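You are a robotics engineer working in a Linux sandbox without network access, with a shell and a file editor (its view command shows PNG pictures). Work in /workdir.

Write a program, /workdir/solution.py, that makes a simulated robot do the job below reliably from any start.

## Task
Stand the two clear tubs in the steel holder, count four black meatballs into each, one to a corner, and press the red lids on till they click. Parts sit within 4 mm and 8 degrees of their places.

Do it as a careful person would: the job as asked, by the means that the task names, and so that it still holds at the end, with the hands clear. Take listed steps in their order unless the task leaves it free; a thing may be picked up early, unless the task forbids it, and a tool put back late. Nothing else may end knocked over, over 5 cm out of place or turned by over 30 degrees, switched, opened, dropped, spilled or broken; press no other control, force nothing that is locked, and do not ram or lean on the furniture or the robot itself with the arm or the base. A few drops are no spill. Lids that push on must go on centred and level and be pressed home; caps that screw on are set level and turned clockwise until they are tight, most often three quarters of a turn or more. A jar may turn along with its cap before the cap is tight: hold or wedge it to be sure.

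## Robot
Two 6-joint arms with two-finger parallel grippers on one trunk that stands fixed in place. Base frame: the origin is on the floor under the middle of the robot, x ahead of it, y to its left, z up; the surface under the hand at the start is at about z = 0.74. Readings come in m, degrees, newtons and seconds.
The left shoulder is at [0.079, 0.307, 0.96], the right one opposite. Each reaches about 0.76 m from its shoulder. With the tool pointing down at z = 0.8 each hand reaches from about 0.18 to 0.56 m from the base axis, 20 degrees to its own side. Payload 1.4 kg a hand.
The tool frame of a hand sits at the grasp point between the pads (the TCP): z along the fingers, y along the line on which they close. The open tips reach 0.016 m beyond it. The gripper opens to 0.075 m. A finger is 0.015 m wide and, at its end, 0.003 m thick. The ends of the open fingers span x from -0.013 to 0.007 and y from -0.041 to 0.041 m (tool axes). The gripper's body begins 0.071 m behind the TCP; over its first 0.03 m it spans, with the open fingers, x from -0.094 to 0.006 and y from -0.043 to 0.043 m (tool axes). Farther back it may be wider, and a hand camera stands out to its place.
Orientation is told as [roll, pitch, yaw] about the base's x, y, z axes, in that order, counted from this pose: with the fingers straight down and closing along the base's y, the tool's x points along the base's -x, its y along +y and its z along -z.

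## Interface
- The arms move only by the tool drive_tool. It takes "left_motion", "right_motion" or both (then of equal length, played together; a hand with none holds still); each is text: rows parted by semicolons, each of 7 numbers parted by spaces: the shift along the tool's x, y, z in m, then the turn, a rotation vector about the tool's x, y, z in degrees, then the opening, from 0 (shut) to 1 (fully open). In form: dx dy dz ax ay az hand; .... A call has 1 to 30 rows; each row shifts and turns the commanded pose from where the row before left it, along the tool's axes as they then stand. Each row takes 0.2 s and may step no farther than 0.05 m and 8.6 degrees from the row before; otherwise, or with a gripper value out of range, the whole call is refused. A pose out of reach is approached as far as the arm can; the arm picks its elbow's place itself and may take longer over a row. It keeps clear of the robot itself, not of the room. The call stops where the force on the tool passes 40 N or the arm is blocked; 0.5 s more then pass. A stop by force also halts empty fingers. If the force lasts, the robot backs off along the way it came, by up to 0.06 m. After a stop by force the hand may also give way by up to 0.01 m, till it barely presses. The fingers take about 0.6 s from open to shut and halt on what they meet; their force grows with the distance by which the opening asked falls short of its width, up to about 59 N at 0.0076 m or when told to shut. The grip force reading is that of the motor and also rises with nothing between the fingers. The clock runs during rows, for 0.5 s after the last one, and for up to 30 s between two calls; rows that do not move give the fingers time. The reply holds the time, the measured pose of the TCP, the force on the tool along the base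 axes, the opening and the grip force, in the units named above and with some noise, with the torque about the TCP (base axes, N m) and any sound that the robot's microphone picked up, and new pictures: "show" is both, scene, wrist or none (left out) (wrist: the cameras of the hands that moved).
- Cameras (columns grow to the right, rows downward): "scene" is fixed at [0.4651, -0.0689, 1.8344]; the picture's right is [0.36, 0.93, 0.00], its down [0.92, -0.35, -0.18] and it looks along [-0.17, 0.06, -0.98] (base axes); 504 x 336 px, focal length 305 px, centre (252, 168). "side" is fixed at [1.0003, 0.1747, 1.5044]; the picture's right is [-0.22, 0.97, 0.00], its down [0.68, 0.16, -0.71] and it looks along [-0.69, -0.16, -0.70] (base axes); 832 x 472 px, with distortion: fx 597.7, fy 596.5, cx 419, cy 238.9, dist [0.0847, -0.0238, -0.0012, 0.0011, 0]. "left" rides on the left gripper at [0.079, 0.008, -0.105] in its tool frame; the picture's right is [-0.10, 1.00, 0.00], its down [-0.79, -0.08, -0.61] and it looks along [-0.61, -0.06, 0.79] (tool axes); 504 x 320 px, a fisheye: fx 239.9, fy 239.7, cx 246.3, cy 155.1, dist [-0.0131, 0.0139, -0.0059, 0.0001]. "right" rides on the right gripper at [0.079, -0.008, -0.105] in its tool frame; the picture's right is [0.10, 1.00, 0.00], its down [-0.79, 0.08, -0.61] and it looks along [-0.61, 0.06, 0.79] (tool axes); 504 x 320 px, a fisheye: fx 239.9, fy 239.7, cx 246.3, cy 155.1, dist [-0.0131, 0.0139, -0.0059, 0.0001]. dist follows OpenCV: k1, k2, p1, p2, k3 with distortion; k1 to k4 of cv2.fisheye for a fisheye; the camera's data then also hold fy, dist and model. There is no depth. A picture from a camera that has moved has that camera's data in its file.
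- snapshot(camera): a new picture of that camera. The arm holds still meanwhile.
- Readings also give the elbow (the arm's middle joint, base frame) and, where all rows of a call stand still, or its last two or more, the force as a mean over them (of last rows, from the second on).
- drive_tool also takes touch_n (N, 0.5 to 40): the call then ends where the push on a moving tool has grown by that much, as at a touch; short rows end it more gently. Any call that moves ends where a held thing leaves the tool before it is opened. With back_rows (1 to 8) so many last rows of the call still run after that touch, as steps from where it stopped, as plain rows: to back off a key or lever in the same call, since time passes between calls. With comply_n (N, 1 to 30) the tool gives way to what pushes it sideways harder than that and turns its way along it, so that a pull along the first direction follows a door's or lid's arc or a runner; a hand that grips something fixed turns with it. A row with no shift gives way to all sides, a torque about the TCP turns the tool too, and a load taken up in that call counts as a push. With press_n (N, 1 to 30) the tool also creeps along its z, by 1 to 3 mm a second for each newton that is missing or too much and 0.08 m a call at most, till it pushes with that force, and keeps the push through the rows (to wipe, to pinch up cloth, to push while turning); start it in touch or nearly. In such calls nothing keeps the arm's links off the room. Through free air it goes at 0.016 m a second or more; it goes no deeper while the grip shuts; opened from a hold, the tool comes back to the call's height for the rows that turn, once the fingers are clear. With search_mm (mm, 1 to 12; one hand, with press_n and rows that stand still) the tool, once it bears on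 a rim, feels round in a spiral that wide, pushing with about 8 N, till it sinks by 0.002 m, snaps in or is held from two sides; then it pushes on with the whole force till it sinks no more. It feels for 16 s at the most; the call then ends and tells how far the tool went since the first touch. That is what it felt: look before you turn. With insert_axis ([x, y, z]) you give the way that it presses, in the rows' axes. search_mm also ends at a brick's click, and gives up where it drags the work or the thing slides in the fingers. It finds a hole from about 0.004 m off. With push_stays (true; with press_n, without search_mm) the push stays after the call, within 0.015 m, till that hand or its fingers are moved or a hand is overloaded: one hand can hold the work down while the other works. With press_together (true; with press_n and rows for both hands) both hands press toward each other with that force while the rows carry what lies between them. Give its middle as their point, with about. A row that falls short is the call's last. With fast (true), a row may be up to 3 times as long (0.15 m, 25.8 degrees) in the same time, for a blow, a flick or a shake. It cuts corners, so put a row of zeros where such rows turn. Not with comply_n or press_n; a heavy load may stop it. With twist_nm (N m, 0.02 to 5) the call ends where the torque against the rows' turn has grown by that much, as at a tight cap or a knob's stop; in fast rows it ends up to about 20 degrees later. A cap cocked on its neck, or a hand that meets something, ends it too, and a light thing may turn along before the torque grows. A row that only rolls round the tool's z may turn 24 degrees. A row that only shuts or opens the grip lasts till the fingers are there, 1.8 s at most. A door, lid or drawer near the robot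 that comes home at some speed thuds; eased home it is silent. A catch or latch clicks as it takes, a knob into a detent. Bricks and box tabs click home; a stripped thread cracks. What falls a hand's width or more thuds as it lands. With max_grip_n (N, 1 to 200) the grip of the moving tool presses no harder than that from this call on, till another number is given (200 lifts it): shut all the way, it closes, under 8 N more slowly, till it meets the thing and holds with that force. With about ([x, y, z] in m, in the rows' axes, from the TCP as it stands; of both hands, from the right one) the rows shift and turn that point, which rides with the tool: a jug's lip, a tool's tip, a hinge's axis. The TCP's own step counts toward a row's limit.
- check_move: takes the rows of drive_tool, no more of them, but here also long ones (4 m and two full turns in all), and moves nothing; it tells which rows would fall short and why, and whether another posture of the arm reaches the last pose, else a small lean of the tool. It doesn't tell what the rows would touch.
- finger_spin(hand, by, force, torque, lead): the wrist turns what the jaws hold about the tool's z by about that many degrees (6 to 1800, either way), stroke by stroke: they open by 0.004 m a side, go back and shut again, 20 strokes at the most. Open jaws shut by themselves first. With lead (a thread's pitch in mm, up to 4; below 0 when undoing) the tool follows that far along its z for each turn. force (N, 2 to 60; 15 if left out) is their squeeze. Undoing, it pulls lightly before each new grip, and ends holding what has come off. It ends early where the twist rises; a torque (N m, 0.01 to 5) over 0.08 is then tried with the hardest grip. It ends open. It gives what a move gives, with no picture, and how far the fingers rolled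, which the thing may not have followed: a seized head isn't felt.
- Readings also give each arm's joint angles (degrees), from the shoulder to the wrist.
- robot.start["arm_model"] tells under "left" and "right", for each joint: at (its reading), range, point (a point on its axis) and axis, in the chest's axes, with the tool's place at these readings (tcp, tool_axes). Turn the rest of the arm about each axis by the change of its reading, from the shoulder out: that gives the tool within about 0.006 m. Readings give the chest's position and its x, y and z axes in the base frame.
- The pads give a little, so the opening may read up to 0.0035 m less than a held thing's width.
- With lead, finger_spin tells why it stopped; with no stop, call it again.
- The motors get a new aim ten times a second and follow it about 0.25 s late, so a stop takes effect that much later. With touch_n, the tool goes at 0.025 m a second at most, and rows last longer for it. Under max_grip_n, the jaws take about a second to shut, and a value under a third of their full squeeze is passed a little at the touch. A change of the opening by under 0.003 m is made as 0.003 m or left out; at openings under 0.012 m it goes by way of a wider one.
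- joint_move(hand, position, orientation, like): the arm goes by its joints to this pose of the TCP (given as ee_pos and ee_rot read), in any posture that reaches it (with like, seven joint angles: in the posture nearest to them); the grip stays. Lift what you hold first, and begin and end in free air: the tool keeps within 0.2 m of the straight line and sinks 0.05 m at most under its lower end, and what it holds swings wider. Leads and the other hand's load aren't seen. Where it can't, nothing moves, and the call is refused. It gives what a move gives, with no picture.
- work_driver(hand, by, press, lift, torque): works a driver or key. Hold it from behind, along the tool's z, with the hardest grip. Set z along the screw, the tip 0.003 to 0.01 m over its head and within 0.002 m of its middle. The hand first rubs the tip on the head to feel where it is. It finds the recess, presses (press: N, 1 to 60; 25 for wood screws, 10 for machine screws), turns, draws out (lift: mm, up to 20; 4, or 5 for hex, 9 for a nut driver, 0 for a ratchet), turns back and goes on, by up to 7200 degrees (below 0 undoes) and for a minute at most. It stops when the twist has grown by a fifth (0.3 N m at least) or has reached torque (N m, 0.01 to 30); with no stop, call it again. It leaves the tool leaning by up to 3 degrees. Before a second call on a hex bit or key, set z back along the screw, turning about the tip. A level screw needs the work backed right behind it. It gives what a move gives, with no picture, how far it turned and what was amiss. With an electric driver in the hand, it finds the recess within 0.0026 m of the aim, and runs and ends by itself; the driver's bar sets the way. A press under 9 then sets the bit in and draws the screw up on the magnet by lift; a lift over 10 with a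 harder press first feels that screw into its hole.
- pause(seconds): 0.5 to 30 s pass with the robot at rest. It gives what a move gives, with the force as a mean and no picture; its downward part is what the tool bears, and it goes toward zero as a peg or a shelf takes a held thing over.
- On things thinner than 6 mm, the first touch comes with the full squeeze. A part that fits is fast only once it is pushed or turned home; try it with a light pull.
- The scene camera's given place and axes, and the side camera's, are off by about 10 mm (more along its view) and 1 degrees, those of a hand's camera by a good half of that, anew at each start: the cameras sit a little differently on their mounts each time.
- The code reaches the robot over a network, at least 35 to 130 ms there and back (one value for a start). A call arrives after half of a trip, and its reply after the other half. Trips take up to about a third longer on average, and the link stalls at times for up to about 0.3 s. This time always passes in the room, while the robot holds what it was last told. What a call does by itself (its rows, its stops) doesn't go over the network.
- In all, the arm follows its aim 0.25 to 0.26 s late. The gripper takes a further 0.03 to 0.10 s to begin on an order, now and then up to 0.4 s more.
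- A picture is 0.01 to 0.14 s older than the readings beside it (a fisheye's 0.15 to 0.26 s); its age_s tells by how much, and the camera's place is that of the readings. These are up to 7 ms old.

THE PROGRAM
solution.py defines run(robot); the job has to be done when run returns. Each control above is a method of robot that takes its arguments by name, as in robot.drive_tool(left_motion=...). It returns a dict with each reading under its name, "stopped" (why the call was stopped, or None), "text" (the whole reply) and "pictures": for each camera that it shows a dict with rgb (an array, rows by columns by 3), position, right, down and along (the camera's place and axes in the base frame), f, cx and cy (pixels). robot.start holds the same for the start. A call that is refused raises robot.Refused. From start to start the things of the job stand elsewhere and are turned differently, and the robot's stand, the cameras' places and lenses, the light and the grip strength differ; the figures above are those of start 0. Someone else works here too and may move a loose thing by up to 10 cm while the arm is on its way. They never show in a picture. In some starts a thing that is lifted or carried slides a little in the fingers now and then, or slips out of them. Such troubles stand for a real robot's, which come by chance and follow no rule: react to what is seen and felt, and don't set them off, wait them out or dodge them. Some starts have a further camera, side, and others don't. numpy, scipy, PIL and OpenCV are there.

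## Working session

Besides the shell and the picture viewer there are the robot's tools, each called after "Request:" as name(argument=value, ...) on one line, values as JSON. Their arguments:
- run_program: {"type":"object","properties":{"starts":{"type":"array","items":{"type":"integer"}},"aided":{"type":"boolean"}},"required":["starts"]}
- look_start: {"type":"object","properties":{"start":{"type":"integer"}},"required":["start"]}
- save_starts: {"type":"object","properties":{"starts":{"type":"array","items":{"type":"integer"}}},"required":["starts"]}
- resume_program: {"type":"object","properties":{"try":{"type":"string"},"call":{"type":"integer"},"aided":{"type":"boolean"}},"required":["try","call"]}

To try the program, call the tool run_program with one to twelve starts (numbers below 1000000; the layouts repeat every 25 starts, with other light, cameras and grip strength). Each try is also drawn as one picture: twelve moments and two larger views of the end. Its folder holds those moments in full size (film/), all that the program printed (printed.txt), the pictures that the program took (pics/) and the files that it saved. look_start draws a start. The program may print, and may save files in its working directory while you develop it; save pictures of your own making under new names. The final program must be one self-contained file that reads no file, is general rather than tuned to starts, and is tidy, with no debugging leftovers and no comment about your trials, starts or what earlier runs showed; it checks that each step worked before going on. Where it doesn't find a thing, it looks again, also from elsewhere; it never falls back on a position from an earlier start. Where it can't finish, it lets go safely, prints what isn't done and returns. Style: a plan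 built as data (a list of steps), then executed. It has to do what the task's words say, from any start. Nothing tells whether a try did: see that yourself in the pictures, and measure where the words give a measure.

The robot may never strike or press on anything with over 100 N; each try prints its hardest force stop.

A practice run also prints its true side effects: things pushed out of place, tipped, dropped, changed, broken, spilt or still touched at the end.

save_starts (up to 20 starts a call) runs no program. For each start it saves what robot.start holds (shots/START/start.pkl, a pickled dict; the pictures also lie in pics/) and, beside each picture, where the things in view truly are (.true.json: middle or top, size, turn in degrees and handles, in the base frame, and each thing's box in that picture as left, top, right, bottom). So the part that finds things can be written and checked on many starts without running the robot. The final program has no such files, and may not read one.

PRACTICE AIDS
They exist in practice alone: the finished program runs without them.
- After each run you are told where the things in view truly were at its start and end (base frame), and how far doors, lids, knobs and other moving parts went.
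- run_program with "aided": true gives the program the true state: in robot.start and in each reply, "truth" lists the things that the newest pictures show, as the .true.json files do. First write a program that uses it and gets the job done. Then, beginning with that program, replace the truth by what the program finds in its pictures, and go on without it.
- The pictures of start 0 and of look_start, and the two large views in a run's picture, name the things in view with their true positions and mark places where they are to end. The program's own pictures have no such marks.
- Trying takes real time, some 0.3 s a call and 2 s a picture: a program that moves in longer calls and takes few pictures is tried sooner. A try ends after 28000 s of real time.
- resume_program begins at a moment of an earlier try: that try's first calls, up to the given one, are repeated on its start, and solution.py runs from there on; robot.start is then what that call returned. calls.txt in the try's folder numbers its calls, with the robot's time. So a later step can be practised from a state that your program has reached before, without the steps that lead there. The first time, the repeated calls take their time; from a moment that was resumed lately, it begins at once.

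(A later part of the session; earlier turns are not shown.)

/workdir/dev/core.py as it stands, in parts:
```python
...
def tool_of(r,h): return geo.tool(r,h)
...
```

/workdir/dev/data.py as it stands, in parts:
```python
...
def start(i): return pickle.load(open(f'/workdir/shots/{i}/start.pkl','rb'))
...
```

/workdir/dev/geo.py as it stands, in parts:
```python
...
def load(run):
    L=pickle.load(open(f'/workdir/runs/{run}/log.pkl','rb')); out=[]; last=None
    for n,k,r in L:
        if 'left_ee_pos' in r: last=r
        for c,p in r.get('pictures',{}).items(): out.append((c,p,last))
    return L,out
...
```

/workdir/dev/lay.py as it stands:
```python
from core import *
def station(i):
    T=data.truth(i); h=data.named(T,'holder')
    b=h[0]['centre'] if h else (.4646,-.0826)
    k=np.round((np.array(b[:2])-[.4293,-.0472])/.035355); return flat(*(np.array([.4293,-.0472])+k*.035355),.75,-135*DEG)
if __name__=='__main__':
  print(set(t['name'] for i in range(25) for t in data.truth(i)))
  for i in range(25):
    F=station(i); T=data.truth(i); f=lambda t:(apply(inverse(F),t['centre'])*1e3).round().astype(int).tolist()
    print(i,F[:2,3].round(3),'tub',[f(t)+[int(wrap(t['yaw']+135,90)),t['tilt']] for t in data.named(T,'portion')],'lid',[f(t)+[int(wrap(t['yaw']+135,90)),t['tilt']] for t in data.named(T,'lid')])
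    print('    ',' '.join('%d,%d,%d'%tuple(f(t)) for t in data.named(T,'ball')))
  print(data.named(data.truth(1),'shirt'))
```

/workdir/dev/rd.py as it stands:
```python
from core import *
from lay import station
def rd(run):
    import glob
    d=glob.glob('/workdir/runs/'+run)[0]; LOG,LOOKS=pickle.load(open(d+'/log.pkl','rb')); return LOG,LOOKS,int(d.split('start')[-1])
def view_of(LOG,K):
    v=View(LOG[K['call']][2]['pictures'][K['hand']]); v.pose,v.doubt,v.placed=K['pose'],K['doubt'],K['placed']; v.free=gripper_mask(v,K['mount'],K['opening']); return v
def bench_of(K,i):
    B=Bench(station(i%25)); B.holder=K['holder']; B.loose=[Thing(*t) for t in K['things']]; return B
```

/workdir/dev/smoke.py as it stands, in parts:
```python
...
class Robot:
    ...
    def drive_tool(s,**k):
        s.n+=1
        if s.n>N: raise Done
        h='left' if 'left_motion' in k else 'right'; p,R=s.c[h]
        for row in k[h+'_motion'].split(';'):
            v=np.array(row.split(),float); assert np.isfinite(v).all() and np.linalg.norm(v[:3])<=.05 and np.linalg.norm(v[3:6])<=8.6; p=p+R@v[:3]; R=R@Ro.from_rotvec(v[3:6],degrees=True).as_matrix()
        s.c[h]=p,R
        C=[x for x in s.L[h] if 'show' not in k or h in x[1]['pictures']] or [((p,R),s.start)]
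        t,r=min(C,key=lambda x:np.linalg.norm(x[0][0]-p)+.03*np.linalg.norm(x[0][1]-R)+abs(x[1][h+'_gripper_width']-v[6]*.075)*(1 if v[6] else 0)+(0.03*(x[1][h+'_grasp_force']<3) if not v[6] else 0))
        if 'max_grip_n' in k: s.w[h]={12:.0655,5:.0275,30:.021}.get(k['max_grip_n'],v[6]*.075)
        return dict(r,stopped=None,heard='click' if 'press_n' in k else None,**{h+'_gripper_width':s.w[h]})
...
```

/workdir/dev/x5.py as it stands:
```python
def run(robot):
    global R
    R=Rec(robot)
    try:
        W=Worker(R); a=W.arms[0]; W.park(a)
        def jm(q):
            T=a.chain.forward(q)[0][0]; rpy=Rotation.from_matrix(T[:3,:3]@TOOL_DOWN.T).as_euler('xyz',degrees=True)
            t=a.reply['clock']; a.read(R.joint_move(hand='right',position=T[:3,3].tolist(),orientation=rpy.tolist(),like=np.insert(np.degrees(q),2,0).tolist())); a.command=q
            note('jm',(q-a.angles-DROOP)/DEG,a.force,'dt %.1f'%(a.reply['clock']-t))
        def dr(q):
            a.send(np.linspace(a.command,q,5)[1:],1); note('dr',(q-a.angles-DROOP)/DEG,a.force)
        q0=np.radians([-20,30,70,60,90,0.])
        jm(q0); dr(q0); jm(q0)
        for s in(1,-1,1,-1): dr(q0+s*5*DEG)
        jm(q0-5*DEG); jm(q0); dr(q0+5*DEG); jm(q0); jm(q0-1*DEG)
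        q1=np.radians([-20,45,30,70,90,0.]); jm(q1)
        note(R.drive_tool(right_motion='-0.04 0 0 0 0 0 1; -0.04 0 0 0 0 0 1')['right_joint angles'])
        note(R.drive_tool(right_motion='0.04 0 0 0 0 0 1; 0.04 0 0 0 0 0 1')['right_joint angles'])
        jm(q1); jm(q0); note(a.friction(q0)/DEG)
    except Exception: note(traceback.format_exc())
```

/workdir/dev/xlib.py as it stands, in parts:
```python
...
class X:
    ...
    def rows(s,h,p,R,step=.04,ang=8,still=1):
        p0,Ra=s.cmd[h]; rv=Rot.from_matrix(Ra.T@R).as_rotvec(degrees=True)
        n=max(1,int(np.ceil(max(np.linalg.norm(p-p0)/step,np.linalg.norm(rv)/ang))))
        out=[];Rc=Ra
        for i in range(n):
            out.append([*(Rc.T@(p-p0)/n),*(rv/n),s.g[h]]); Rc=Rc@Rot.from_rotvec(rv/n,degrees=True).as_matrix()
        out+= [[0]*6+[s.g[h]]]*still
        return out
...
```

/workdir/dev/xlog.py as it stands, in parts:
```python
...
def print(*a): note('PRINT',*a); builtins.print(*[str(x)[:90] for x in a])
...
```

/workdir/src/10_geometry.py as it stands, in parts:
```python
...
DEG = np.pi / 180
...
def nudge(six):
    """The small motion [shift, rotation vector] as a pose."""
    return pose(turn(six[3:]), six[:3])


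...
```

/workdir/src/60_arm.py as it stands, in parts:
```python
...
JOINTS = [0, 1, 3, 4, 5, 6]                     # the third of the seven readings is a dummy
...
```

View /tmp/show.png

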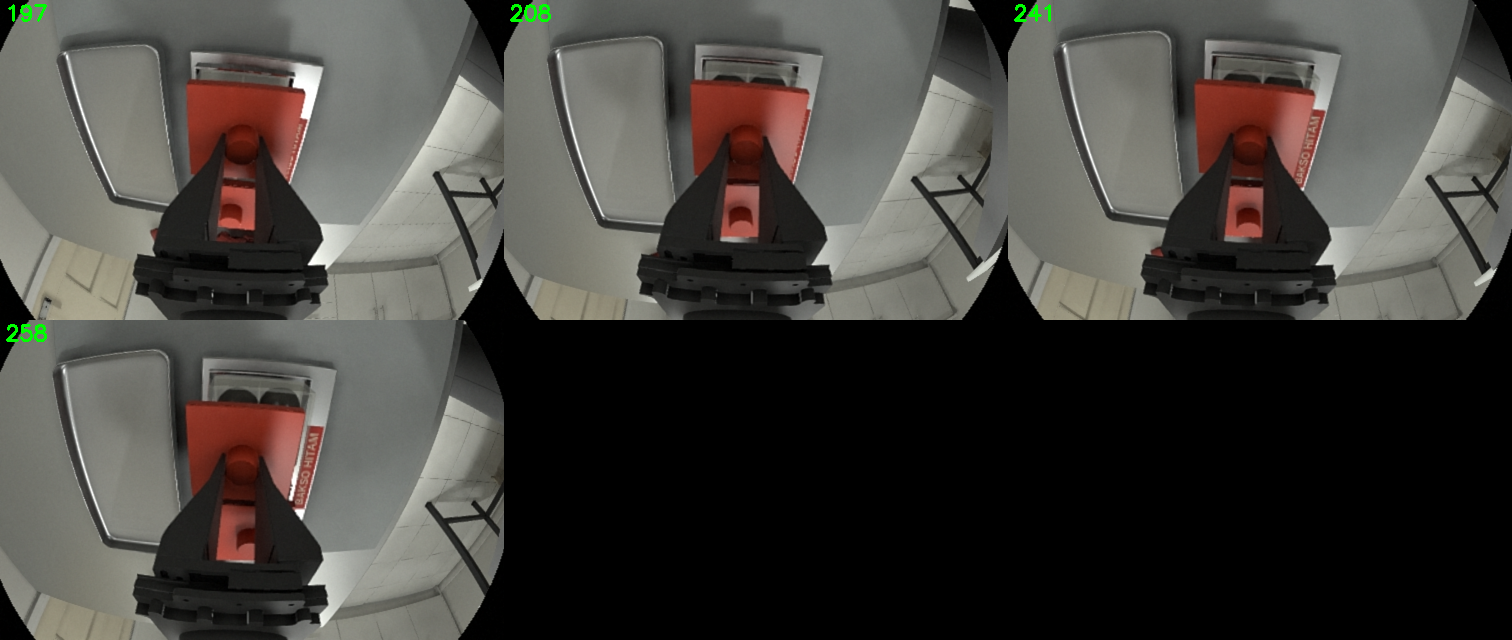

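```bash
cd /workdir/dev; python - <<'EOF'
from rd import *
np.set_printoptions(precision=2,suppress=True,linewidth=220)
LOG,LOOKS,s=rd('014_start102')
for i in range(32,38):
    n,k,r=LOG[i]; rows=np.array([x.split() for x in k['right_motion'].split(';')],float)
    print(i,len(rows),rows[:,:6].sum(0)*[1e3,1e3,1e3,1,1,1],r['right_joint angles'],r['right_wrist_force'],r['right_wrist_torque'])
import glob
# hand motion during finger-only calls
for d in sorted(glob.glob('/workdir/runs/014*')):
    LOG,LOOKS,s=rd(d.split('/')[-1]); out=[]
    for i,(n,k,r) in enumerate(LOG):
        if 'max_grip_n' in k:
            h='left' if 'left_motion' in k else 'right'; m=np.linalg.norm(np.subtract(r[h+'_ee_pos'],LOG[i-1][2][h+'_ee_pos']))*1e3
            if m>.7: out.append((i,k['max_grip_n'],round(m,1)))
    print(d[-3:],out)
EOF
```

```text
32 5 [10.33  0.28 21.24  2.23 -0.54 -3.16] [48.9, 63.3, 0.0, 51.8, 41.8, 91.4, 8.3] [0.1, -0.1, 2.2] [-0.03, 0.1, 0.01]
33 2 [-2.12  0.31 -2.32 -0.28 -0.35  0.21] [48.8, 63.4, 0.0, 53.0, 40.7, 91.4, 8.3] [0.6, 1.2, 0.5] [-0.05, 0.05, 0.0]
34 3 [-1.3  -0.04 -8.31  0.1   0.97 -0.03] [48.8, 63.3, 0.0, 53.1, 40.7, 91.4, 8.2] [-2.0, -2.1, 0.6] [0.06, -0.02, -0.03]
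35 2 [-0.74 -0.05 -0.98 -0.   -0.06  0.01] [48.9, 63.3, 0.0, 53.1, 40.7, 91.4, 8.2] [-2.4, -2.5, 0.0] [0.07, -0.05, -0.02]
36 2 [0. 0. 0. 0. 0. 0.] [48.8, 63.2, 0.0, 51.9, 42.2, 91.4, 8.2] [-4.1, -4.0, -0.1] [0.06, -0.03, -0.01]
37 5 [-30.19  12.14 -60.35  -2.56  -2.81   2.04] [48.8, 61.1, 0.0, 48.5, 48.1, 90.8, 8.9] [-0.5, -0.4, -1.9] [0.02, -0.05, 0.06]
102 [(11, 200, np.float64(1.3)), (17, 12, np.float64(3.2)), (36, 12, np.float64(5.1)), (54, 12, np.float64(2.1)), (71, 12, np.float64(1.0)), (85, 200, np.float64(0.9)), (92, 5, np.float64(3.3)), (107, 5, np.float64(1.1)), (112, 200, np.float64(0.8)), (115, 200, np.float64(2.1)), (127, 200, np.float64(1.8)), (131, 5, np.float64(0.9)), (144, 5, np.float64(4.4)), (151, 200, np.float64(2.0)), (156, 5, np.float64(1.9)), (169, 5, np.float64(2.4)), (176, 200, np.float64(1.3)), (182, 5, np.float64(3.9)), (187, 200, np.float64(2.3)), (195, 30, np.float64(1.7)), (209, 30, np.float64(1.0))]
103 [(11, 200, np.float64(0.8)), (37, 12, np.float64(2.4)), (54, 12, np.float64(1.5)), (67, 200, np.float64(1.2)), (72, 5, np.float64(2.6)), (79, 200, np.float64(0.9)), (83, 5, np.float64(2.8)), (87, 200, np.float64(2.0)), (90, 200, np.float64(2.8)), (94, 5, np.float64(2.2)), (100, 200, np.float64(1.4)), (103, 200, np.float64(1.7)), (107, 5, np.float64(1.9)), (113, 200, np.float64(1.7)), (121, 5, np.float64(1.6)), (129, 200, np.float64(1.2)), (137, 5, np.float64(1.1)), (149, 5, np.float64(2.0)), (167, 5, np.float64(7.8)), (180, 30, np.float64(1.0)), (194, 30, np.float64(1.0)), (491, 200, np.float64(4.0))]
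138 [(19, 12, np.float64(3.1)), (52, 200, np.float64(0.8)), (73, 200, np.float64(1.3)), (79, 5, np.float64(2.7)), (86, 200, np.float64(1.6)), (93, 5, np.float64(1.0)), (98, 200, np.float64(1.4)), (116, 200, np.float64(2.6)), (117, 200, np.float64(1.8)), (130, 200, np.float64(0.9)), (134, 200, np.float64(2.6)), (145, 200, np.float64(1.7)), (148, 200, np.float64(1.8)), (154, 5, np.float64(2.0)), (178, 5, np.float64(2.6)), (190, 5, np.float64(1.1)), (198, 200, np.float64(1.2)), (225, 30, np.float64(1.2)), (236, 200, np.float64(1.8))]
204 [(18, 12, np.float64(0.9)), (35, 12, np.float64(1.4)), (49, 200, np.float64(0.8)), (54, 5, np.float64(2.6)), (62, 200, np.float64(2.0)), (67, 5, np.float64(2.7)), (80, 5, np.float64(1.1)), (89, 200, np.float64(1.0)), (94, 5, np.float64(3.8)), (99, 200, np.float64(0.9)), (108, 5, np.float64(0.8)), (116, 200, np.float64(0.9)), (140, 200, np.float64(1.0)), (143, 200, np.float64(1.0)), (147, 5, np.float64(2.7)), (174, 30, np.float64(1.5)), (184, 200, np.float64(1.4))]
205 [(10, 200, np.float64(1.0)), (18, 12, np.float64(0.8)), (57, 200, np.float64(0.9)), (61, 5, np.float64(1.6)), (73, 5, np.float64(1.7)), (77, 200, np.float64(1.8)), (85, 5, np.float64(0.9)), (90, 200, np.float64(1.5)), (93, 200, np.float64(2.1)), (97, 5, np.float64(1.2)), (110, 5, np.float64(3.0)), (114, 200, np.float64(1.7)), (117, 200, np.float64(2.0)), (145, 5, np.float64(4.4)), (187, 200, np.float64(1.2)), (195, 5, np.float64(2.8)), (209, 30, np.float64(0.8)), (229, 30, np.float64(1.2))]
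209 [(10, 200, np.float64(0.9)), (17, 12, np.float64(1.8)), (44, 12, np.float64(2.1)), (57, 200, np.float64(1.6)), (61, 5, np.float64(4.4)), (69, 200, np.float64(1.0)), (74, 5, np.float64(2.3)), (78, 200, np.float64(2.5)), (81, 200, np.float64(2.6)), (97, 5, np.float64(2.6)), (101, 200, np.float64(1.7)), (109, 5, np.float64(3.2)), (121, 5, np.float64(1.4)), (133, 200, np.float64(2.9)), (141, 5, np.float64(1.4)), (151, 200, np.float64(2.3)), (154, 200, np.float64(0.9)), (160, 5, np.float64(1.8)), (178, 30, np.float64(4.8)), (196, 30, np.float64(1.3))]
```

```bash
cd /workdir/dev; python - <<'EOF'
from rd import *
np.set_printoptions(precision=1,suppress=True,linewidth=220)
import glob
R=[]
for d in sorted(glob.glob('/workdir/runs/014*')):
    LOG,LOOKS,s=rd(d.split('/')[-1])
    for i,(n,k,r) in enumerate(LOG):
        if 'max_grip_n' in k:
            h='left' if 'left_motion' in k else 'right'; p=LOG[i-1][2]; m=np.subtract(r[h+'_ee_pos'],p[h+'_ee_pos'])*1e3
            typ='close' if k['max_grip_n']<200 else 'release' if p[h+'_grasp_force']>3 else 'open'
            dj=np.subtract(r[h+'_joint angles'],p[h+'_joint angles'])[JOINTS]; pj=np.subtract(p[h+'_joint angles'],LOG[i-2][2][h+'_joint angles'])[JOINTS]
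            R.append((typ,d[-3:],i,np.linalg.norm(m),m,dj,pj,r['clock']-p['clock'],p[h+'_gripper_width'],len(LOG[i-1][1].get(h+'_motion','').split(';'))))
for typ in('open','release','close'):
    X=[r for r in R if r[0]==typ]; print(typ,len(X),np.percentile([r[3] for r in X],[25,50,75,90,100]),'joint rms',np.sqrt(np.mean([r[5]**2 for r in X],0))*10,'along last',np.mean([r[5]*np.sign(r[6]) for r in X],0)*10)
    for r in sorted(X,key=lambda r:-r[3])[:9]: print('  ',r[1],r[2],r[4],r[5],'prev',r[6],'dt%.1f w%.0f rows%d'%(r[7],r[8]*1e3,r[9]))
EOF
```

```text
Traceback (most recent call last):
  File "<stdin>", line 11, in <module>
KeyError: 'right_joint angles'
```

```bash
cd /workdir/dev; cat > creep.py <<'EOF'
from rd import *
import sys
np.set_printoptions(precision=1,suppress=True,linewidth=220)
import glob
R=[]
for d in sorted(glob.glob('/workdir/runs/'+sys.argv[1])):
    LOG,LOOKS,s=rd(d.split('/')[-1])
    for i,(n,k,r) in enumerate(LOG):
        if 'max_grip_n' in k:
            h='left' if 'left_motion' in k else 'right'; p=LOG[i-1][2]
            if h+'_joint angles' not in LOG[i-2][2] or h+'_ee_pos' not in p: continue
            m=np.subtract(r[h+'_ee_pos'],p[h+'_ee_pos'])*1e3
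            typ='close' if k['max_grip_n']<200 else 'release' if p[h+'_grasp_force']>3 else 'open'
            dj=np.subtract(r[h+'_joint angles'],p[h+'_joint angles'])[JOINTS]; pj=np.subtract(p[h+'_joint angles'],LOG[i-2][2][h+'_joint angles'])[JOINTS]
            R.append((typ,d[-3:],i,np.linalg.norm(m),m,dj,pj,r['clock']-p['clock'],p[h+'_gripper_width'],len(LOG[i-1][1].get(h+'_motion','').split(';'))))
for typ in('open','release','close'):
    X=[r for r in R if r[0]==typ]; print(typ,len(X),np.percentile([r[3] for r in X],[25,50,75,90,100]),'joint rms',np.sqrt(np.mean([r[5]**2 for r in X],0))*10,'along last',np.mean([r[5]*np.sign(r[6]) for r in X],0)*10)
    for r in sorted(X,key=lambda r:-r[3])[:int(sys.argv[2])]: print('  ',r[1],r[2],r[4],r[5],'prev',r[6],'dt%.1f w%.0f rows%d'%(r[7],r[8]*1e3,r[9]))
EOF
python creep.py '014*' 8
```

```text
open 66 [0.4 0.7 1.3 2.  2.9] joint rms [0.7 1.3 2.6 2.8 1.2 1.6] along last [0.2 0.8 1.7 1.7 0.5 0.9]
   209 133 [ 2.1 -2.   0.2] [ 0.1  0.2 -0.5 -0.2  0.2  0. ] prev [ 92.6  36.1 -31.1 -14.6   4.1  -8.1] dt1.6 w75 rows20
   103 90 [1.7 1.2 1.8] [ 0.1 -0.1 -0.2 -0.1  0.1  0. ] prev [ 0.3 -2.5 -1.4 -5.4  5.1 -0.9] dt7.3 w34 rows6
   138 116 [ 2.3 -1.2  0.4] [-0.1  0.   0.  -0.6  0.   0. ] prev [ 81.7  34.6 -25.5 -28.5   8.   -6.2] dt1.7 w75 rows19
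   138 134 [ 1.9 -0.8  1.6] [-0.1 -0.2  0.2 -0.5  0.  -0.1] prev [ 0.   0.  -0.5 -0.1 -0.1  0. ] dt2.8 w34 rows1
   209 81 [ 1.6 -0.2  2. ] [ 0.  -0.2 -0.2 -0.1  0.   0. ] prev [-4.1 -0.1 -3.7  4.5  0.9 11.6] dt7.9 w35 rows6
   102 115 [1.8 0.6 0.9] [ 0.   0.  -0.2 -0.1 -0.1  0. ] prev [ 1.2  2.5 -8.6  5.8  0.4  0.6] dt7.3 w33 rows5
   205 93 [ 0.5 -0.1  2. ] [-0.1 -0.1 -0.3  0.3  0.  -0.5] prev [-5.6 -1.7 -1.3  3.2  0.5 -5.8] dt7.2 w35 rows6
   102 151 [-1.7 -1.  -0.5] [ 0.  -0.1  0.1  0.3  0.   0.3] prev [ 5.9 -5.4  4.8  0.4 -0.4  6.1] dt3.5 w33 rows6
release 75 [0.2 0.4 0.9 1.7 4. ] joint rms [0.5 0.8 1.7 2.  1.8 1.1] along last [0.  0.2 0.1 0.4 0.6 0.5]
   103 491 [ 3.6 -1.3  1. ] [ 0.  -0.1 -0.1 -0.3  1.1  0. ] prev [ 0.1 -0.7 -0.4  0.3  0.2 -0.1] dt1.2 w21 rows2
   209 78 [2.1 1.4 0.2] [-0.1  0.1  0.  -0.7 -0.3  0. ] prev [-0.9  1.2  2.9 -4.3 -0.1 -0.7] dt1.6 w27 rows6
   209 151 [ 1.  -1.5  1.5] [ 0.   0.  -0.4  0.   0.   0.1] prev [ 0.   0.  -0.5 -0.1 -0.3  0.6] dt1.2 w28 rows3
   102 187 [-1.8 -0.8 -1.1] [ 0.   0.   0.   0.4 -0.1  0. ] prev [0.  0.  0.  0.3 0.  0. ] dt1.1 w26 rows3
   103 87 [-0.8 -0.4 -1.8] [ 0.  -0.2  0.7 -0.5 -0.1  0.1] prev [-0.5 -0.3  4.5 -5.4  0.4  0.4] dt1.6 w25 rows6
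   205 77 [-1.1 -0.5 -1.4] [ 0.   0.   0.4 -0.3  0.   0. ] prev [ 0.2  0.5  3.7 -5.   0.6  0.8] dt1.3 w27 rows6
   138 236 [-0.8 -1.4  0.8] [-0.1 -0.1 -0.1  0.4  0.2  0.1] prev [-0.1 -0.4 -0.6  0.1  0.8  0. ] dt2.1 w21 rows4
   205 114 [-0.8 -0.3 -1.5] [0.1 0.3 0.  0.  0.2 0.1] prev [ 0.5  1.6  3.3 -5.6  0.9  0.4] dt1.5 w28 rows6
close 76 [0.9 1.5 2.6 3.5 7.8] joint rms [0.9 1.7 3.8 4.7 1.8 1.7] along last [0.2 0.9 2.  1.9 0.9 0.9]
   103 167 [6.5 3.9 1.7] [ 0.   0.   0.2 -2.  -0.6  0. ] prev [ 0.   0.1 -0.2  0.1  0.   0. ] dt1.8 w42 rows2
   102 36 [ 0.2 -0.3  5.1] [-0.1 -0.1 -1.2  1.5  0.   0. ] prev [0.1 0.  0.  0.  0.  0. ] dt1.6 w75 rows2
   209 178 [ 0.1 -4.7  0.7] [ 0.1 -0.1  0.  -1.1 -0.4  0.1] prev [0. 0. 0. 0. 0. 0.] dt2.0 w42 rows2
   205 145 [-2.1  0.  -3.9] [ 0.3  0.   1.  -0.8  0.3  0.1] prev [ 0.   2.3  1.2 -3.3  0.4 -0.4] dt2.9 w43 rows6
   209 61 [-1.4  0.  -4.2] [-0.1  0.3  0.4 -0.4 -0.2 -0.1] prev [ 0.   2.3  1.6 -3.8 -0.4 -0.2] dt2.6 w43 rows5
   102 144 [-2.6 -1.4 -3.2] [-0.1  0.   0.8 -0.7  0.1  0. ] prev [ 0.   2.9  1.7 -5.3  0.   0. ] dt2.1 w43 rows6
   102 182 [3.6 0.9 1.3] [ 0.   0.1 -0.1 -0.8  0.2  0. ] prev [ 0.1  3.2 -1.  -1.4  0.7 -0.5] dt5.8 w43 rows6
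   204 94 [-2.1 -0.3 -3.1] [ 0.1  0.4  0.   0.   0.3 -0.1] prev [ 0.   2.5  1.9 -4.7  0.4 -0.1] dt2.1 w43 rows6
```

```bash
cd /workdir/dev; cat drops.py | cut -c1-250; for r in 102 103 138 204 205 209; do python drops.py 014_start$r | cut -c1-200; done
```

```text
from rd import *
def incell(T,near):
    tb=min((t for t in T if 'portion' in t['name']),key=lambda t:np.linalg.norm(np.subtract(t['centre'],near)),default=None)
    if not tb: return None,[]
    F=flat(*tb['centre'][:2],tb['centre'][2]-.0168,(wrap(tb['yaw']+135,90)-135)*DEG)
    return F,[(apply(inverse(F),t['centre'])*1e3,t) for t in T if 'ball' in t['name'] and np.abs(apply(inverse(F),t['centre'])[:2]).max()<.035]
def drops(run):
    LOG,LOOKS,i=rd(run); out=[]
    for c,(n,k,r) in enumerate(LOG):
        h='right' if 'right_motion' in k else 'left'
        if k.get('max_grip_n')==200 and .022<LOG[c-1][2].get(h+'_gripper_width',0)<.0305 and LOG[c-1][2][h+'_grasp_force']>3:
            F,B=incell(LOG[c-1][2].get('truth') or [],r[h+'_ee_pos'])
            B=[b for b in B if b[0][2]>30]
            if not B: continue
            p=B[0][0]; S=[]
            for d in(0,1,2):
                A=incell(LOG[c+d][2]['truth'],r[h+'_ee_pos'])[1]; S.append(min(A,key=lambda b:np.linalg.norm(b[0][:2]-p[:2])) if A else (np.zeros(3),{'tilt':0}))
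            R=F[:3,:3].T@tool_of(r,h)[:3,:3]; s=np.sign(p[:2])
            out.append((i,c,p*[*s,1],[x[0]*[*s,1] for x in S],R[:2,1]*s,np.degrees(np.arccos(-R[2,2])),B[0][1]['tilt'],S[-1][1]['tilt'],r[h+'_gripper_width']-LOG[c-1][2][h+'_gripper_width']))
    return out
if __name__=='__main__':
    np.set_printoptions(precision=1)
    for o in drops(sys.argv[1]): print(o[1],o[2],'->',*o[3],'y',o[4],'lean %d'%o[5],o[6],o[7])
97 [15.6 17.  45.8] -> [13.7 17.4 14.8] [13.7 17.4 14.8] [13.7 17.4 14.8] y [-1.  0.] lean 3 2 49
112 [16.6 17.4 41.8] -> [18.6 11.  14.8] [18.6 11.  14.8] [18.6 11.  14.8] y [ 1. -0.] lean 4 0 43
124 [14.6 16.5 42.8] -> [14.6 16.5 14.8] [14.6 16.5 14.8] [14.6 16.5 14.8] y [-1.  -0.1] lean 2 1 0
136 [14.6 15.1 44.8] -> [15.3 14.4 14.8] [15.3 14.4 14.8] [15.3 14.4 14.8] y [1. 0.] lean 3 0 0
148 [17.  14.1 47.8] -> [17.  14.1 14.8] [17.  14.1 14.8] [17.  14.1 14.8] y [-1.  0.] lean 3 0 0
173 [17.  14.1 48.8] -> [17.7 14.8 14.8] [17.7 14.8 14.8] [17.7 14.8 14.8] y [0.2 1. ] lean 23 1 0
187 [19.1 16.3 43.8] -> [13.4 17.7 14.8] [13.4 17.7 14.8] [13.4 17.7 14.8] y [ 0.3 -1. ] lean 38 4 49
76 [12.  13.4 47.8] -> [12.  13.4 14.8] [12.  13.4 14.8] [12.  13.4 14.8] y [ 1.  -0.2] lean 2 0 0
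87 [14.8 14.8 47.8] -> [14.1 14.1 14.8] [14.1 14.1 14.8] [14.1 14.1 14.8] y [-0.9  0.5] lean 2 1 0
100 [13.4 13.4 44.8] -> [14.1 12.7 14.8] [14.1 12.7 14.8] [14.1 12.7 14.8] y [0.7 0.7] lean 2 1 0
113 [17.7 17.7 42.8] -> [17.  15.6 14.8] [17.  15.6 14.8] [17.  15.6 14.8] y [-0.7 -0.7] lean 3 1 0
126 [16.3 14.8 44.8] -> [16.3 14.8 14.8] [16.3 14.8 14.8] [16.3 14.8 14.8] y [ 0.9 -0.5] lean 3 0 0
141 [17.  15.6 46.8] -> [17.  15.6 14.8] [17.  15.6 14.8] [17.  15.6 14.8] y [-0.7  0.7] lean 16 0 0
153 [14.1 15.6 45.8] -> [13.4 13.4 13.8] [14.8 13.4 14.8] [14.8 13.4 14.8] y [0.3 1. ] lean 17 138 139
172 [13.4 16.3 42.8] -> [14.1 15.6 11.8] [13.4 14.8 12.8] [13.4 14.8 12.8] y [-0. -1.] lean 26 160 162
83 [11.3 17.  46.8] -> [12.7 15.6 14.8] [12.7 15.6 14.8] [12.7 15.6 14.8] y [-0.2 -1. ] lean 42 1 0
98 [14.8 14.8 43.8] -> [14.8 14.8 14.8] [14.8 14.8 14.8] [14.8 14.8 14.8] y [-0.  1.] lean 30 1 0
111 [14.8 14.8 42.8] -> [14.8 14.8 14.8] [14.8 14.8 14.8] [14.8 14.8 14.8] y [0. 1.] lean 37 1 0
130 [16.3 19.1 46.8] -> [12.7 15.6 14.8] [12.7 15.6 14.8] [12.7 15.6 14.8] y [-1.  -0.2] lean 30 1 45
145 [15.6 18.4 43.8] -> [16.3 17.7 13.8] [16.3 17.7 13.8] [16.3 17.7 13.8] y [ 1.  -0.2] lean 30 127 128
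160 [17.  15.6 45.8] -> [15.6 11.3 12.8] [15.6 11.3 12.8] [15.6 11.3 12.8] y [-0.9  0.5] lean 38 153 162
183 [17.7 17.7 39.8] -> [12.7 18.4 14.8] [12.7 18.4 14.8] [12.7 18.4 14.8] y [-0.3  1. ] lean 29 28 51
195 [18.4 15.6 46.8] -> [17.7 14.8 14.8] [17.7 14.8 14.8] [17.7 14.8 14.8] y [-0.5 -0.9] lean 43 1 1
59 [15.6 19.8 43.8] -> [13.4 14.8 14.8] [13.4 14.8 14.8] [13.4 14.8 14.8] y [ 1.  -0.1] lean 1 0 45
72 [16.3 16.3 45.8] -> [16.3 16.3 14.8] [16.3 16.3 14.8] [16.3 16.3 14.8] y [-1.   0.1] lean 1 1 0
86 [14.1 14.1 45.8] -> [14.8 14.8 14.8] [14.8 14.8 14.8] [14.8 14.8 14.8] y [1. 0.] lean 2 3 0
99 [16.3 16.3 43.8] -> [17.7 12.  15.8] [17.7 12.  15.8] [17.7 12.  15.8] y [-0.6 -0.8] lean 1 0 24
113 [14.1 15.6 45.8] -> [14.8 14.8 14.8] [14.8 14.8 14.8] [14.8 14.8 14.8] y [ 0.4 -0.9] lean 21 0 0
126 [15.6 15.6 40.8] -> [15.6 15.6 14.8] [15.6 15.6 14.8] [15.6 15.6 14.8] y [0.6 0.8] lean 1 1 0
140 [17.  17.  46.8] -> [16.3 16.3 14.8] [16.3 16.3 14.8] [16.3 16.3 14.8] y [-0.1  1. ] lean 21 83 81
151 [17.  15.6 45.8] -> [17.  15.6 14.8] [17.  15.6 14.8] [17.  15.6 14.8] y [-0.8 -0.5] lean 36 45 44
66 [16.3 17.7 44.8] -> [16.3 17.7 14.8] [16.3 17.7 14.8] [16.3 17.7 14.8] y [1.  0.3] lean 4 1 0
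77 [16.3 14.8 44.8] -> [16.3 14.8 14.8] [16.3 14.8 14.8] [16.3 14.8 14.8] y [-1. -0.] lean 3 1 0
90 [14.8 13.4 43.8] -> [14.8 13.4 14.8] [14.8 13.4 14.8] [14.8 13.4 14.8] y [ 1.  -0.3] lean 4 0 0
102 [14.8 17.7 42.8] -> [15.6 18.4 14.8] [15.6 18.4 14.8] [15.6 18.4 14.8] y [-1.   0.3] lean 4 0 0
114 [17.  15.6 47.8] -> [17.  19.8 14.8] [17.  19.8 14.8] [17.  19.8 14.8] y [-1.  -0.3] lean 4 0 44
130 [13.4 16.3 45.8] -> [13.4 16.3 14.8] [13.4 16.3 14.8] [13.4 16.3 14.8] y [-0.5  0.9] lean 26 1 0
187 [13.4 14.8 44.8] -> [12.7 12.7 11.8] [13.4 13.4 12.8] [13.4 13.4 12.8] y [0.2 1. ] lean 26 163 162
201 [12.7 17.  43.8] -> [12.7 17.  14.8] [12.7 17.  14.8] [12.7 17.  14.8] y [-0.5 -0.9] lean 40 139 139
66 [15.6 18.4 45.8] -> [17.7 16.3 14.8] [17.7 16.3 14.8] [17.7 16.3 14.8] y [0.8 0.5] lean 1 1 45
78 [17.  15.6 43.8] -> [17.  15.6 14.8] [17.  15.6 14.8] [17.  15.6 14.8] y [-1.  -0.3] lean 3 1 0
90 [13.4 14.8 43.8] -> [13.4 14.8 14.8] [13.4 14.8 14.8] [13.4 14.8 14.8] y [ 0.8 -0.5] lean 2 3 0
101 [13.4 16.3 49.8] -> [14.1 17.  14.8] [14.1 17.  14.8] [14.1 17.  14.8] y [-1.  0.] lean 6 1 0
113 [17.7 14.8 48.8] -> [16.3 14.8 14.8] [16.3 14.8 14.8] [16.3 14.8 14.8] y [ 0.5 -0.9] lean 27 1 0
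128 [14.1 14.1 47.8] -> [14.1 14.1 14.8] [14.1 14.1 14.8] [14.1 14.1 14.8] y [-0.5  0.8] lean 27 3 0
151 [14.8 16.3 42.8] -> [14.1 17.  14.8] [14.1 17.  14.8] [14.1 17.  14.8] y [-0.2 -1. ] lean 1 92 89
166 [16.3 16.3 46.8] -> [13.4 17.7 14.8] [13.4 17.7 14.8] [13.4 17.7 14.8] y [-1. -0.] lean 27 136 139
```

```bash
cd /workdir; p(){ awk -v a=$2 -v b=$3 -F'[][]' '$2>=a && $2<=b' runs/$1/notes.txt | grep -vE "$4" | cut -c1-${5:-210}; }; p 014_start138 161 164 "fingers|look" 330; echo; p 014_start205 131 135 "fingers|look" 330; echo; p 014_start205 145 180 "fingers|shown|glide" 150; echo; p 014_start102 99 104 "fingers|glide|trim" 260; p 014_start209 153 156 "fingers|glide|trim" 260; p 014_start205 33 35 "fingers|glide|trim" 200
```

```text
[161]   glide [-0.2 -0.1  0.5  0.2  0.1  0.1] F [-0.4 -1.  -2.6]
[162]   travel 1 [59, -9, 93] [-0.2 -0.1 -0.1  0.3 -0.3  0. ]
[162] inspect err [ 1.   0.2 -0.6] yaw 0.0 tilt 0.0/0 {0: [0.4, 0.7], 1: [-0.1, 3.3]} [[15, -11, 13], [-17, 18, 14]]
[162] ===== put ball 3 into tub 2 cpu 105
[162] grasp right ball [-11, 166, 14] cost 35.5 open 37 lean 41 yaw -135
[163]    >> None ['left hand out of reach, approached as far as the arm can: row 21 (row 21: joint 4 at its end (1 is at the shoulder); short by 0.005 m and 1.0 degrees)']
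[164] PRINT put ball 3 into tub 2: the left arm fell short

[131]   glide [ 0.2 -0.   0.8  0.1  0.2 -0. ] F [ 0.3 -0.3 -1.1]
[132]   travel 1 [39, 13, 96] [-0.1  0.4 -0.4  0.1 -0.1  0.1]
[132] inspect err [-1.1 -0.5 -0.6] yaw 0.0 tilt 0.0/0 {0: [1.2, 3.8], 1: [-1.1, -0.1]} [[15, -16, 15], [-16, 20, 15]]
[132] ===== put ball 3 into tub 2 cpu 115
[132] grasp right ball [153, -214, 3] cost 4.6 open 43 lean 19 yaw -150
[134]    >> None ["right hand out of reach, approached as far as the arm can: row 9 (row 9: the arm would meet the robot's body; short by 0.013 m and 3.0 degrees)"]
[135] PRINT put ball 3 into tub 2: the right arm fell short

[146] look r 0.56/78 local [ 0.6  0.8 -0.9 -0.5  0.1  0.5] held err [-3.  -1.7  1. ] in [-2.6  0.3  7.1]
[146] look r 0.56/78 local [ 0.6  0.8 -0.9 -0.5  0.1  0.5] held err [-3.  -1.7  1. ] in [-2.6  0.3  7.1]
[148]   travel 1 [39, -9, 80] [ 0.  -0.1 -0.2  0.1 -0.  -0.2]
[148] look r 0.84/136 local [-0.5  0.5  0.3 -0.3 -0.2  0.1] held err [-0.  -0.6  2.3] in [-2.6  0.3  7.1]
[149] look r 0.84/138 local [-0.5  0.6  0.4 -0.2 -0.2  0.1] held err [ 0.4 -0.9  2. ] in [-2.6  0.3  7.1]
[156]   trim 7 False [-2.   0.7  2.   0.5  0.1  0.7]
[157] look r 0.84/136 local [-0.4  0.7  0.4 -0.3 -0.1  0.1] held err [ 0.3 -0.4  1.7] in [-2.6  0.3  7.1]
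[164]   trim 7 False [-1.9  0.7  2.1  0.4 -0.   0.7]
[165] look r 0.84/136 local [-0.4  0.7  0.4 -0.3 -0.1  0.2] held err [ 0.3 -0.4  2.7] in [-2.6  0.3  7.1]
[172]   trim 7 False [-1.9  0.6  2.2  0.4 -0.1  0.7]
[173] look r 0.84/136 local [-0.4  0.7  0.4 -0.2 -0.1  0.2] held err [ 0.2 -0.4  2.6] in [-2.6  0.3  7.1]
[180]   trim 7 False [-1.9  0.7  2.2  0.3 -0.1  0.7]
[180] PRINT put ball 3 into tub 2: the hand does not settle on its place

[99]   travel 1 [-48, -16, 92] [-0.1 -0.1  0.2 -0.1 -0.1  0.1]
[99] look r 0.78/163 local [-0.7  0.1  0.1 -0.1  0.3 -0. ] 
[99] inspect err [-0.7 -0.3 -0.6] yaw 1.0 tilt 0.0/0 {0: [2.8, 3.1]} [[-13, 18, 15]]
[99] ===== put ball 2 into tub 1 cpu 62
[99] grasp right ball [-18, 163, 14] cost 0.3 open 43 lean 0 yaw -14
[101]   travel 1 [-18, 167, 80] [ 0.3 -0.3  0.9 -0.6 -0.2  0. ]
[101] look r 0.72/144 local [-0.2 -1.   1.3 -0.1 -0.2  0. ] 
[101]   shown ['ball[65, 107]', 'ball[63, 154]', 'ball[-36, 153]', 'ball[-103, 171]', 'ball[17, 109]']
[101] PRINT put ball 2 into tub 1: the ball is not where it was seen
[101] grasp right ball [63, 154, 14] cost 0.5 open 43 lean 0 yaw -30
[102]   travel 1 [63, 155, 78] [-0.2 -0.3  0.4 -0.2 -0.2 -0.1]
[102] look r 0.81/113 local [-0.8 -0.2  0.5 -0.3  0.4  0. ] 
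[102]   shown ['ball 2.17 err [ 0.8  1.2 -0. ]', 'ball[16, 109]', 'ball[-36, 155]', 'ball[143, 165]', 'ball[65, 110]']
[102] grasp right ball [64, 156, 14] cost 0.2 open 43 lean 0 yaw -30
[103] look r 0.73/112 local [-0.2  0.5 -0.  -0.   0.4 -0.1] 
[103]   shown ['ball 2.13 err [ 1.   0.6 -0. ]']
[153]   travel 1 [79, -9, 87] [ 0.   0.1 -0.3  0.5  0.1  0.3]
[153] look l 0.79/136 local [ 1.  -0.6 -0.3 -0.5 -0.2 -0.1] 
[153] inspect err [ 0.6 -0.3 -0.6] yaw 0.0 tilt 0.0/0 {0: [-0.7, -0.0], 1: [-2.2, 2.8], 2: [2.3, -0.9]} [[-15, -17, 15], [13, -13, 15], [-18, 16, 15]]
[153] ===== put ball 4 into tub 2 cpu 100
[153] grasp left ball [-130, -219, 3] cost 1.5 open 43 lean 10 yaw 90
[155]   travel 1 [-130, -218, 68] [ 0.   0.2 -0.1  0.3  0.  -0.1]
[155] look l 0.84/130 local [ 1.1  0.1 -1.3 -0.  -0.1  0.1] 
[155]   shown []
[155] PRINT put ball 4 into tub 2: the ball is not where it was seen
[155] grasp left ball [-164, 45, 3] cost 7.6 open 37 lean 27 yaw -150
[33]   travel 1 [-56, 5, 94] [ 0.1 -0.  -0.4 -0.3  0.1 -0.2]
[33] look r 0.84/134 local [-1.6  1.7  0.8 -0.2  0.1  0.2] 
[33] see_tub True [np.float64(0.57), np.float64(0.6), np.float64(0.7)]
[33] inspect err [-0.9  0.9 -0.6] yaw 0.0 tilt 0.0/0 {} []
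[33] ===== stand tub 2 in the holder cpu 29
[33] grasp right tub [-86, -139, 0] cost 3.7 open 75 lean 10 yaw -48
[34]   travel 1 [-83, -140, 87] [-0.3  0.5 -0.6  0.1  0.3  0.1]
[34] look r 0.91/27 local [-1.5  1.2  0.1 -0.1 -0.3  0.2] 
[34]   shown ['ball[-173, -24]']
[34] PRINT stand tub 2 in the holder: the tub is not where it was seen
[34] no grasp 0
[35]   travel 1 [418, 123, 270] [-0.2  0.   0.3 -0.2 -0.  -0. ]
```

```bash
cd /workdir/dev; python - <<'EOF'
from rd import *
np.set_printoptions(precision=2,suppress=True,linewidth=220)
LOG,LOOKS,s=rd('014_start205')
for i in list(range(149,160)):
    n,k,r=LOG[i]; h='right' if 'right_motion' in k else 'left'; rows=np.array([x.split() for x in k[h+'_motion'].split(';')],float)
    print(i,len(rows),rows[:,:6].sum(0)*[1e3,1e3,1e3,1,1,1],r[h+'_joint angles'],r[h+'_wrist_force'])
n,k,r=LOG[134]; print(LOG[133][2]['right_ee_pos'],LOG[133][2]['right_joint angles'],r['right_ee_pos'],r['right_ee_rot'],r['right_joint angles'],len(k['right_motion'].split(';')))
t=tool_of(LOG[133][2],'right')
for j,x in enumerate(k['right_motion'].split(';')):
    v=np.array(x.split(),float); t=t@nudge(np.r_[v[:3],v[3:6]*DEG])
    if 6<j<11: print(j+1,t[:3,3]*1e3,t[:3,0],t[:3,2])
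EOF
grep -h "out of reach" ../runs/01*/notes.txt | sed 's/.*can: //' | cut -c1-110 | sort | uniq -c | sort -rn | head; grep -n "SHELF" ../src/20*; python -c "
import pickle;s=pickle.load(open('/workdir/shots/0/start.pkl','rb'));print(s['arm_model']['right']['range'])"
```

```text
149 6 [20.75  3.06 30.91 -0.45  2.27 -3.27] [23.2, 21.1, 0.0, 124.1, 8.4, 83.5, -4.9] [-0.4, -0.6, 4.0]
150 3 [-4.27  1.74 -0.94 -0.12 -1.01  3.18] [23.2, 21.1, 0.0, 124.2, 8.1, 83.5, -3.9] [0.0, -0.5, 4.4]
151 2 [-0.03 -0.23  0.22 -0.06 -0.08 -0.19] [23.2, 21.1, 0.0, 124.2, 8.1, 83.6, -3.9] [-0.2, -1.4, 4.3]
152 3 [-0.91  3.88  0.21 -1.98 -0.28 -2.42] [23.2, 21.1, 0.0, 124.2, 8.1, 83.3, -4.3] [-0.1, -0.5, 3.8]
153 2 [-0.35 -0.83  0.16  0.39 -0.09  0.44] [23.3, 21.1, 0.0, 124.2, 8.1, 83.3, -4.3] [-1.4, -1.7, 3.9]
154 2 [-0.66 -0.19  0.13  0.05 -0.15 -0.02] [23.3, 21.1, 0.0, 124.2, 8.0, 83.3, -4.3] [-0.2, -2.0, 5.6]
155 2 [-0.43 -0.06  0.11  0.01 -0.13 -0.02] [23.3, 21.1, 0.0, 124.2, 8.0, 83.3, -4.3] [-0.3, -1.0, 3.8]
156 2 [-0.55 -0.07  0.18  0.01 -0.13 -0.02] [23.3, 21.1, 0.0, 124.2, 8.0, 83.3, -4.3] [-1.1, -0.5, 5.5]
157 1 [0. 0. 0. 0. 0. 0.] [23.3, 21.1, 0.0, 124.3, 8.0, 83.3, -4.3] [-1.5, -2.7, 5.3]
158 2 [-0.45 -0.04  0.07  0.01 -0.13 -0.02] [23.3, 21.1, 0.0, 124.3, 8.0, 83.3, -4.3] [-1.4, -1.2, 5.4]
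159 2 [ 0.73  0.11 -0.14 -0.02  0.17  0.02] [23.3, 21.1, 0.0, 124.3, 8.0, 83.3, -4.3] [-0.7, -2.1, 4.9]
[0.4105, -0.157, 0.8422] [20.1, 31.1, 0.0, 96.1, 44.7, 86.9, 6.2] [0.1879, -0.0756, 0.8222] [1.8, 22.0, -14.2] [40.6, 23.7, 0.0, 122.2, 45.7, 71.1, 53.2] 11
8 [181.21 -71.42 828.24] [-0.89  0.26  0.37] [-0.35  0.13 -0.93]
9 [168.29 -71.   827.94] [-0.87  0.29  0.4 ] [-0.38  0.12 -0.92]
10 [168.29 -71.   827.94] [-0.87  0.29  0.4 ] [-0.38  0.12 -0.92]
11 [168.29 -71.   827.94] [-0.87  0.29  0.4 ] [-0.38  0.12 -0.92]
      3 [79] PRINT stand tub 1 in the holder: a pose on the way is out of reach
      1 row 9 (row 9: the arm would meet the robot's body; short by 0.013 m and 3.0 degrees)"]
      1 row 5 (row 5: the arm would meet the robot's body; short by 0.02 m and 2.0 degrees)"]
      1 row 4 (row 4: joint 4 at its end (1 is at the shoulder); short by 0.012 m and 1.0 degrees)']
      1 row 3 (row 3: joint 4 at its end (1 is at the shoulder); short by 0.015 m and 1.0 degrees)']
      1 row 3 (row 3: joint 4 at its end (1 is at the shoulder); short by 0.006 m and 2.0 degrees)']
      1 row 3 (row 3: joint 4 at its end (1 is at the shoulder); short by 0.004 m and 1.0 degrees)']
      1 row 25 (row 25: joint 4 at its end (1 is at the shoulder); short by 0.011 m and 2.0 degrees)']
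      1 row 21 (row 21: joint 4 at its end (1 is at the shoulder); short by 0.005 m and 1.0 degrees)']
      1 row 20 (row 20: the arm would meet the other arm; short by 0.033 m and 2.0 degrees)']
28:SHELF = (0.05, 0.0, 0.125, 0.43), 0.81, 0.872   # the beam that carries the arms, in the base frame
[[-148.0, 173.0], [-88.0, 118.0], [0.0, 0.0], [2.0, 175.0], [-88.0, 88.0], [2.0, 178.0], [-118.0, 118.0]]
```

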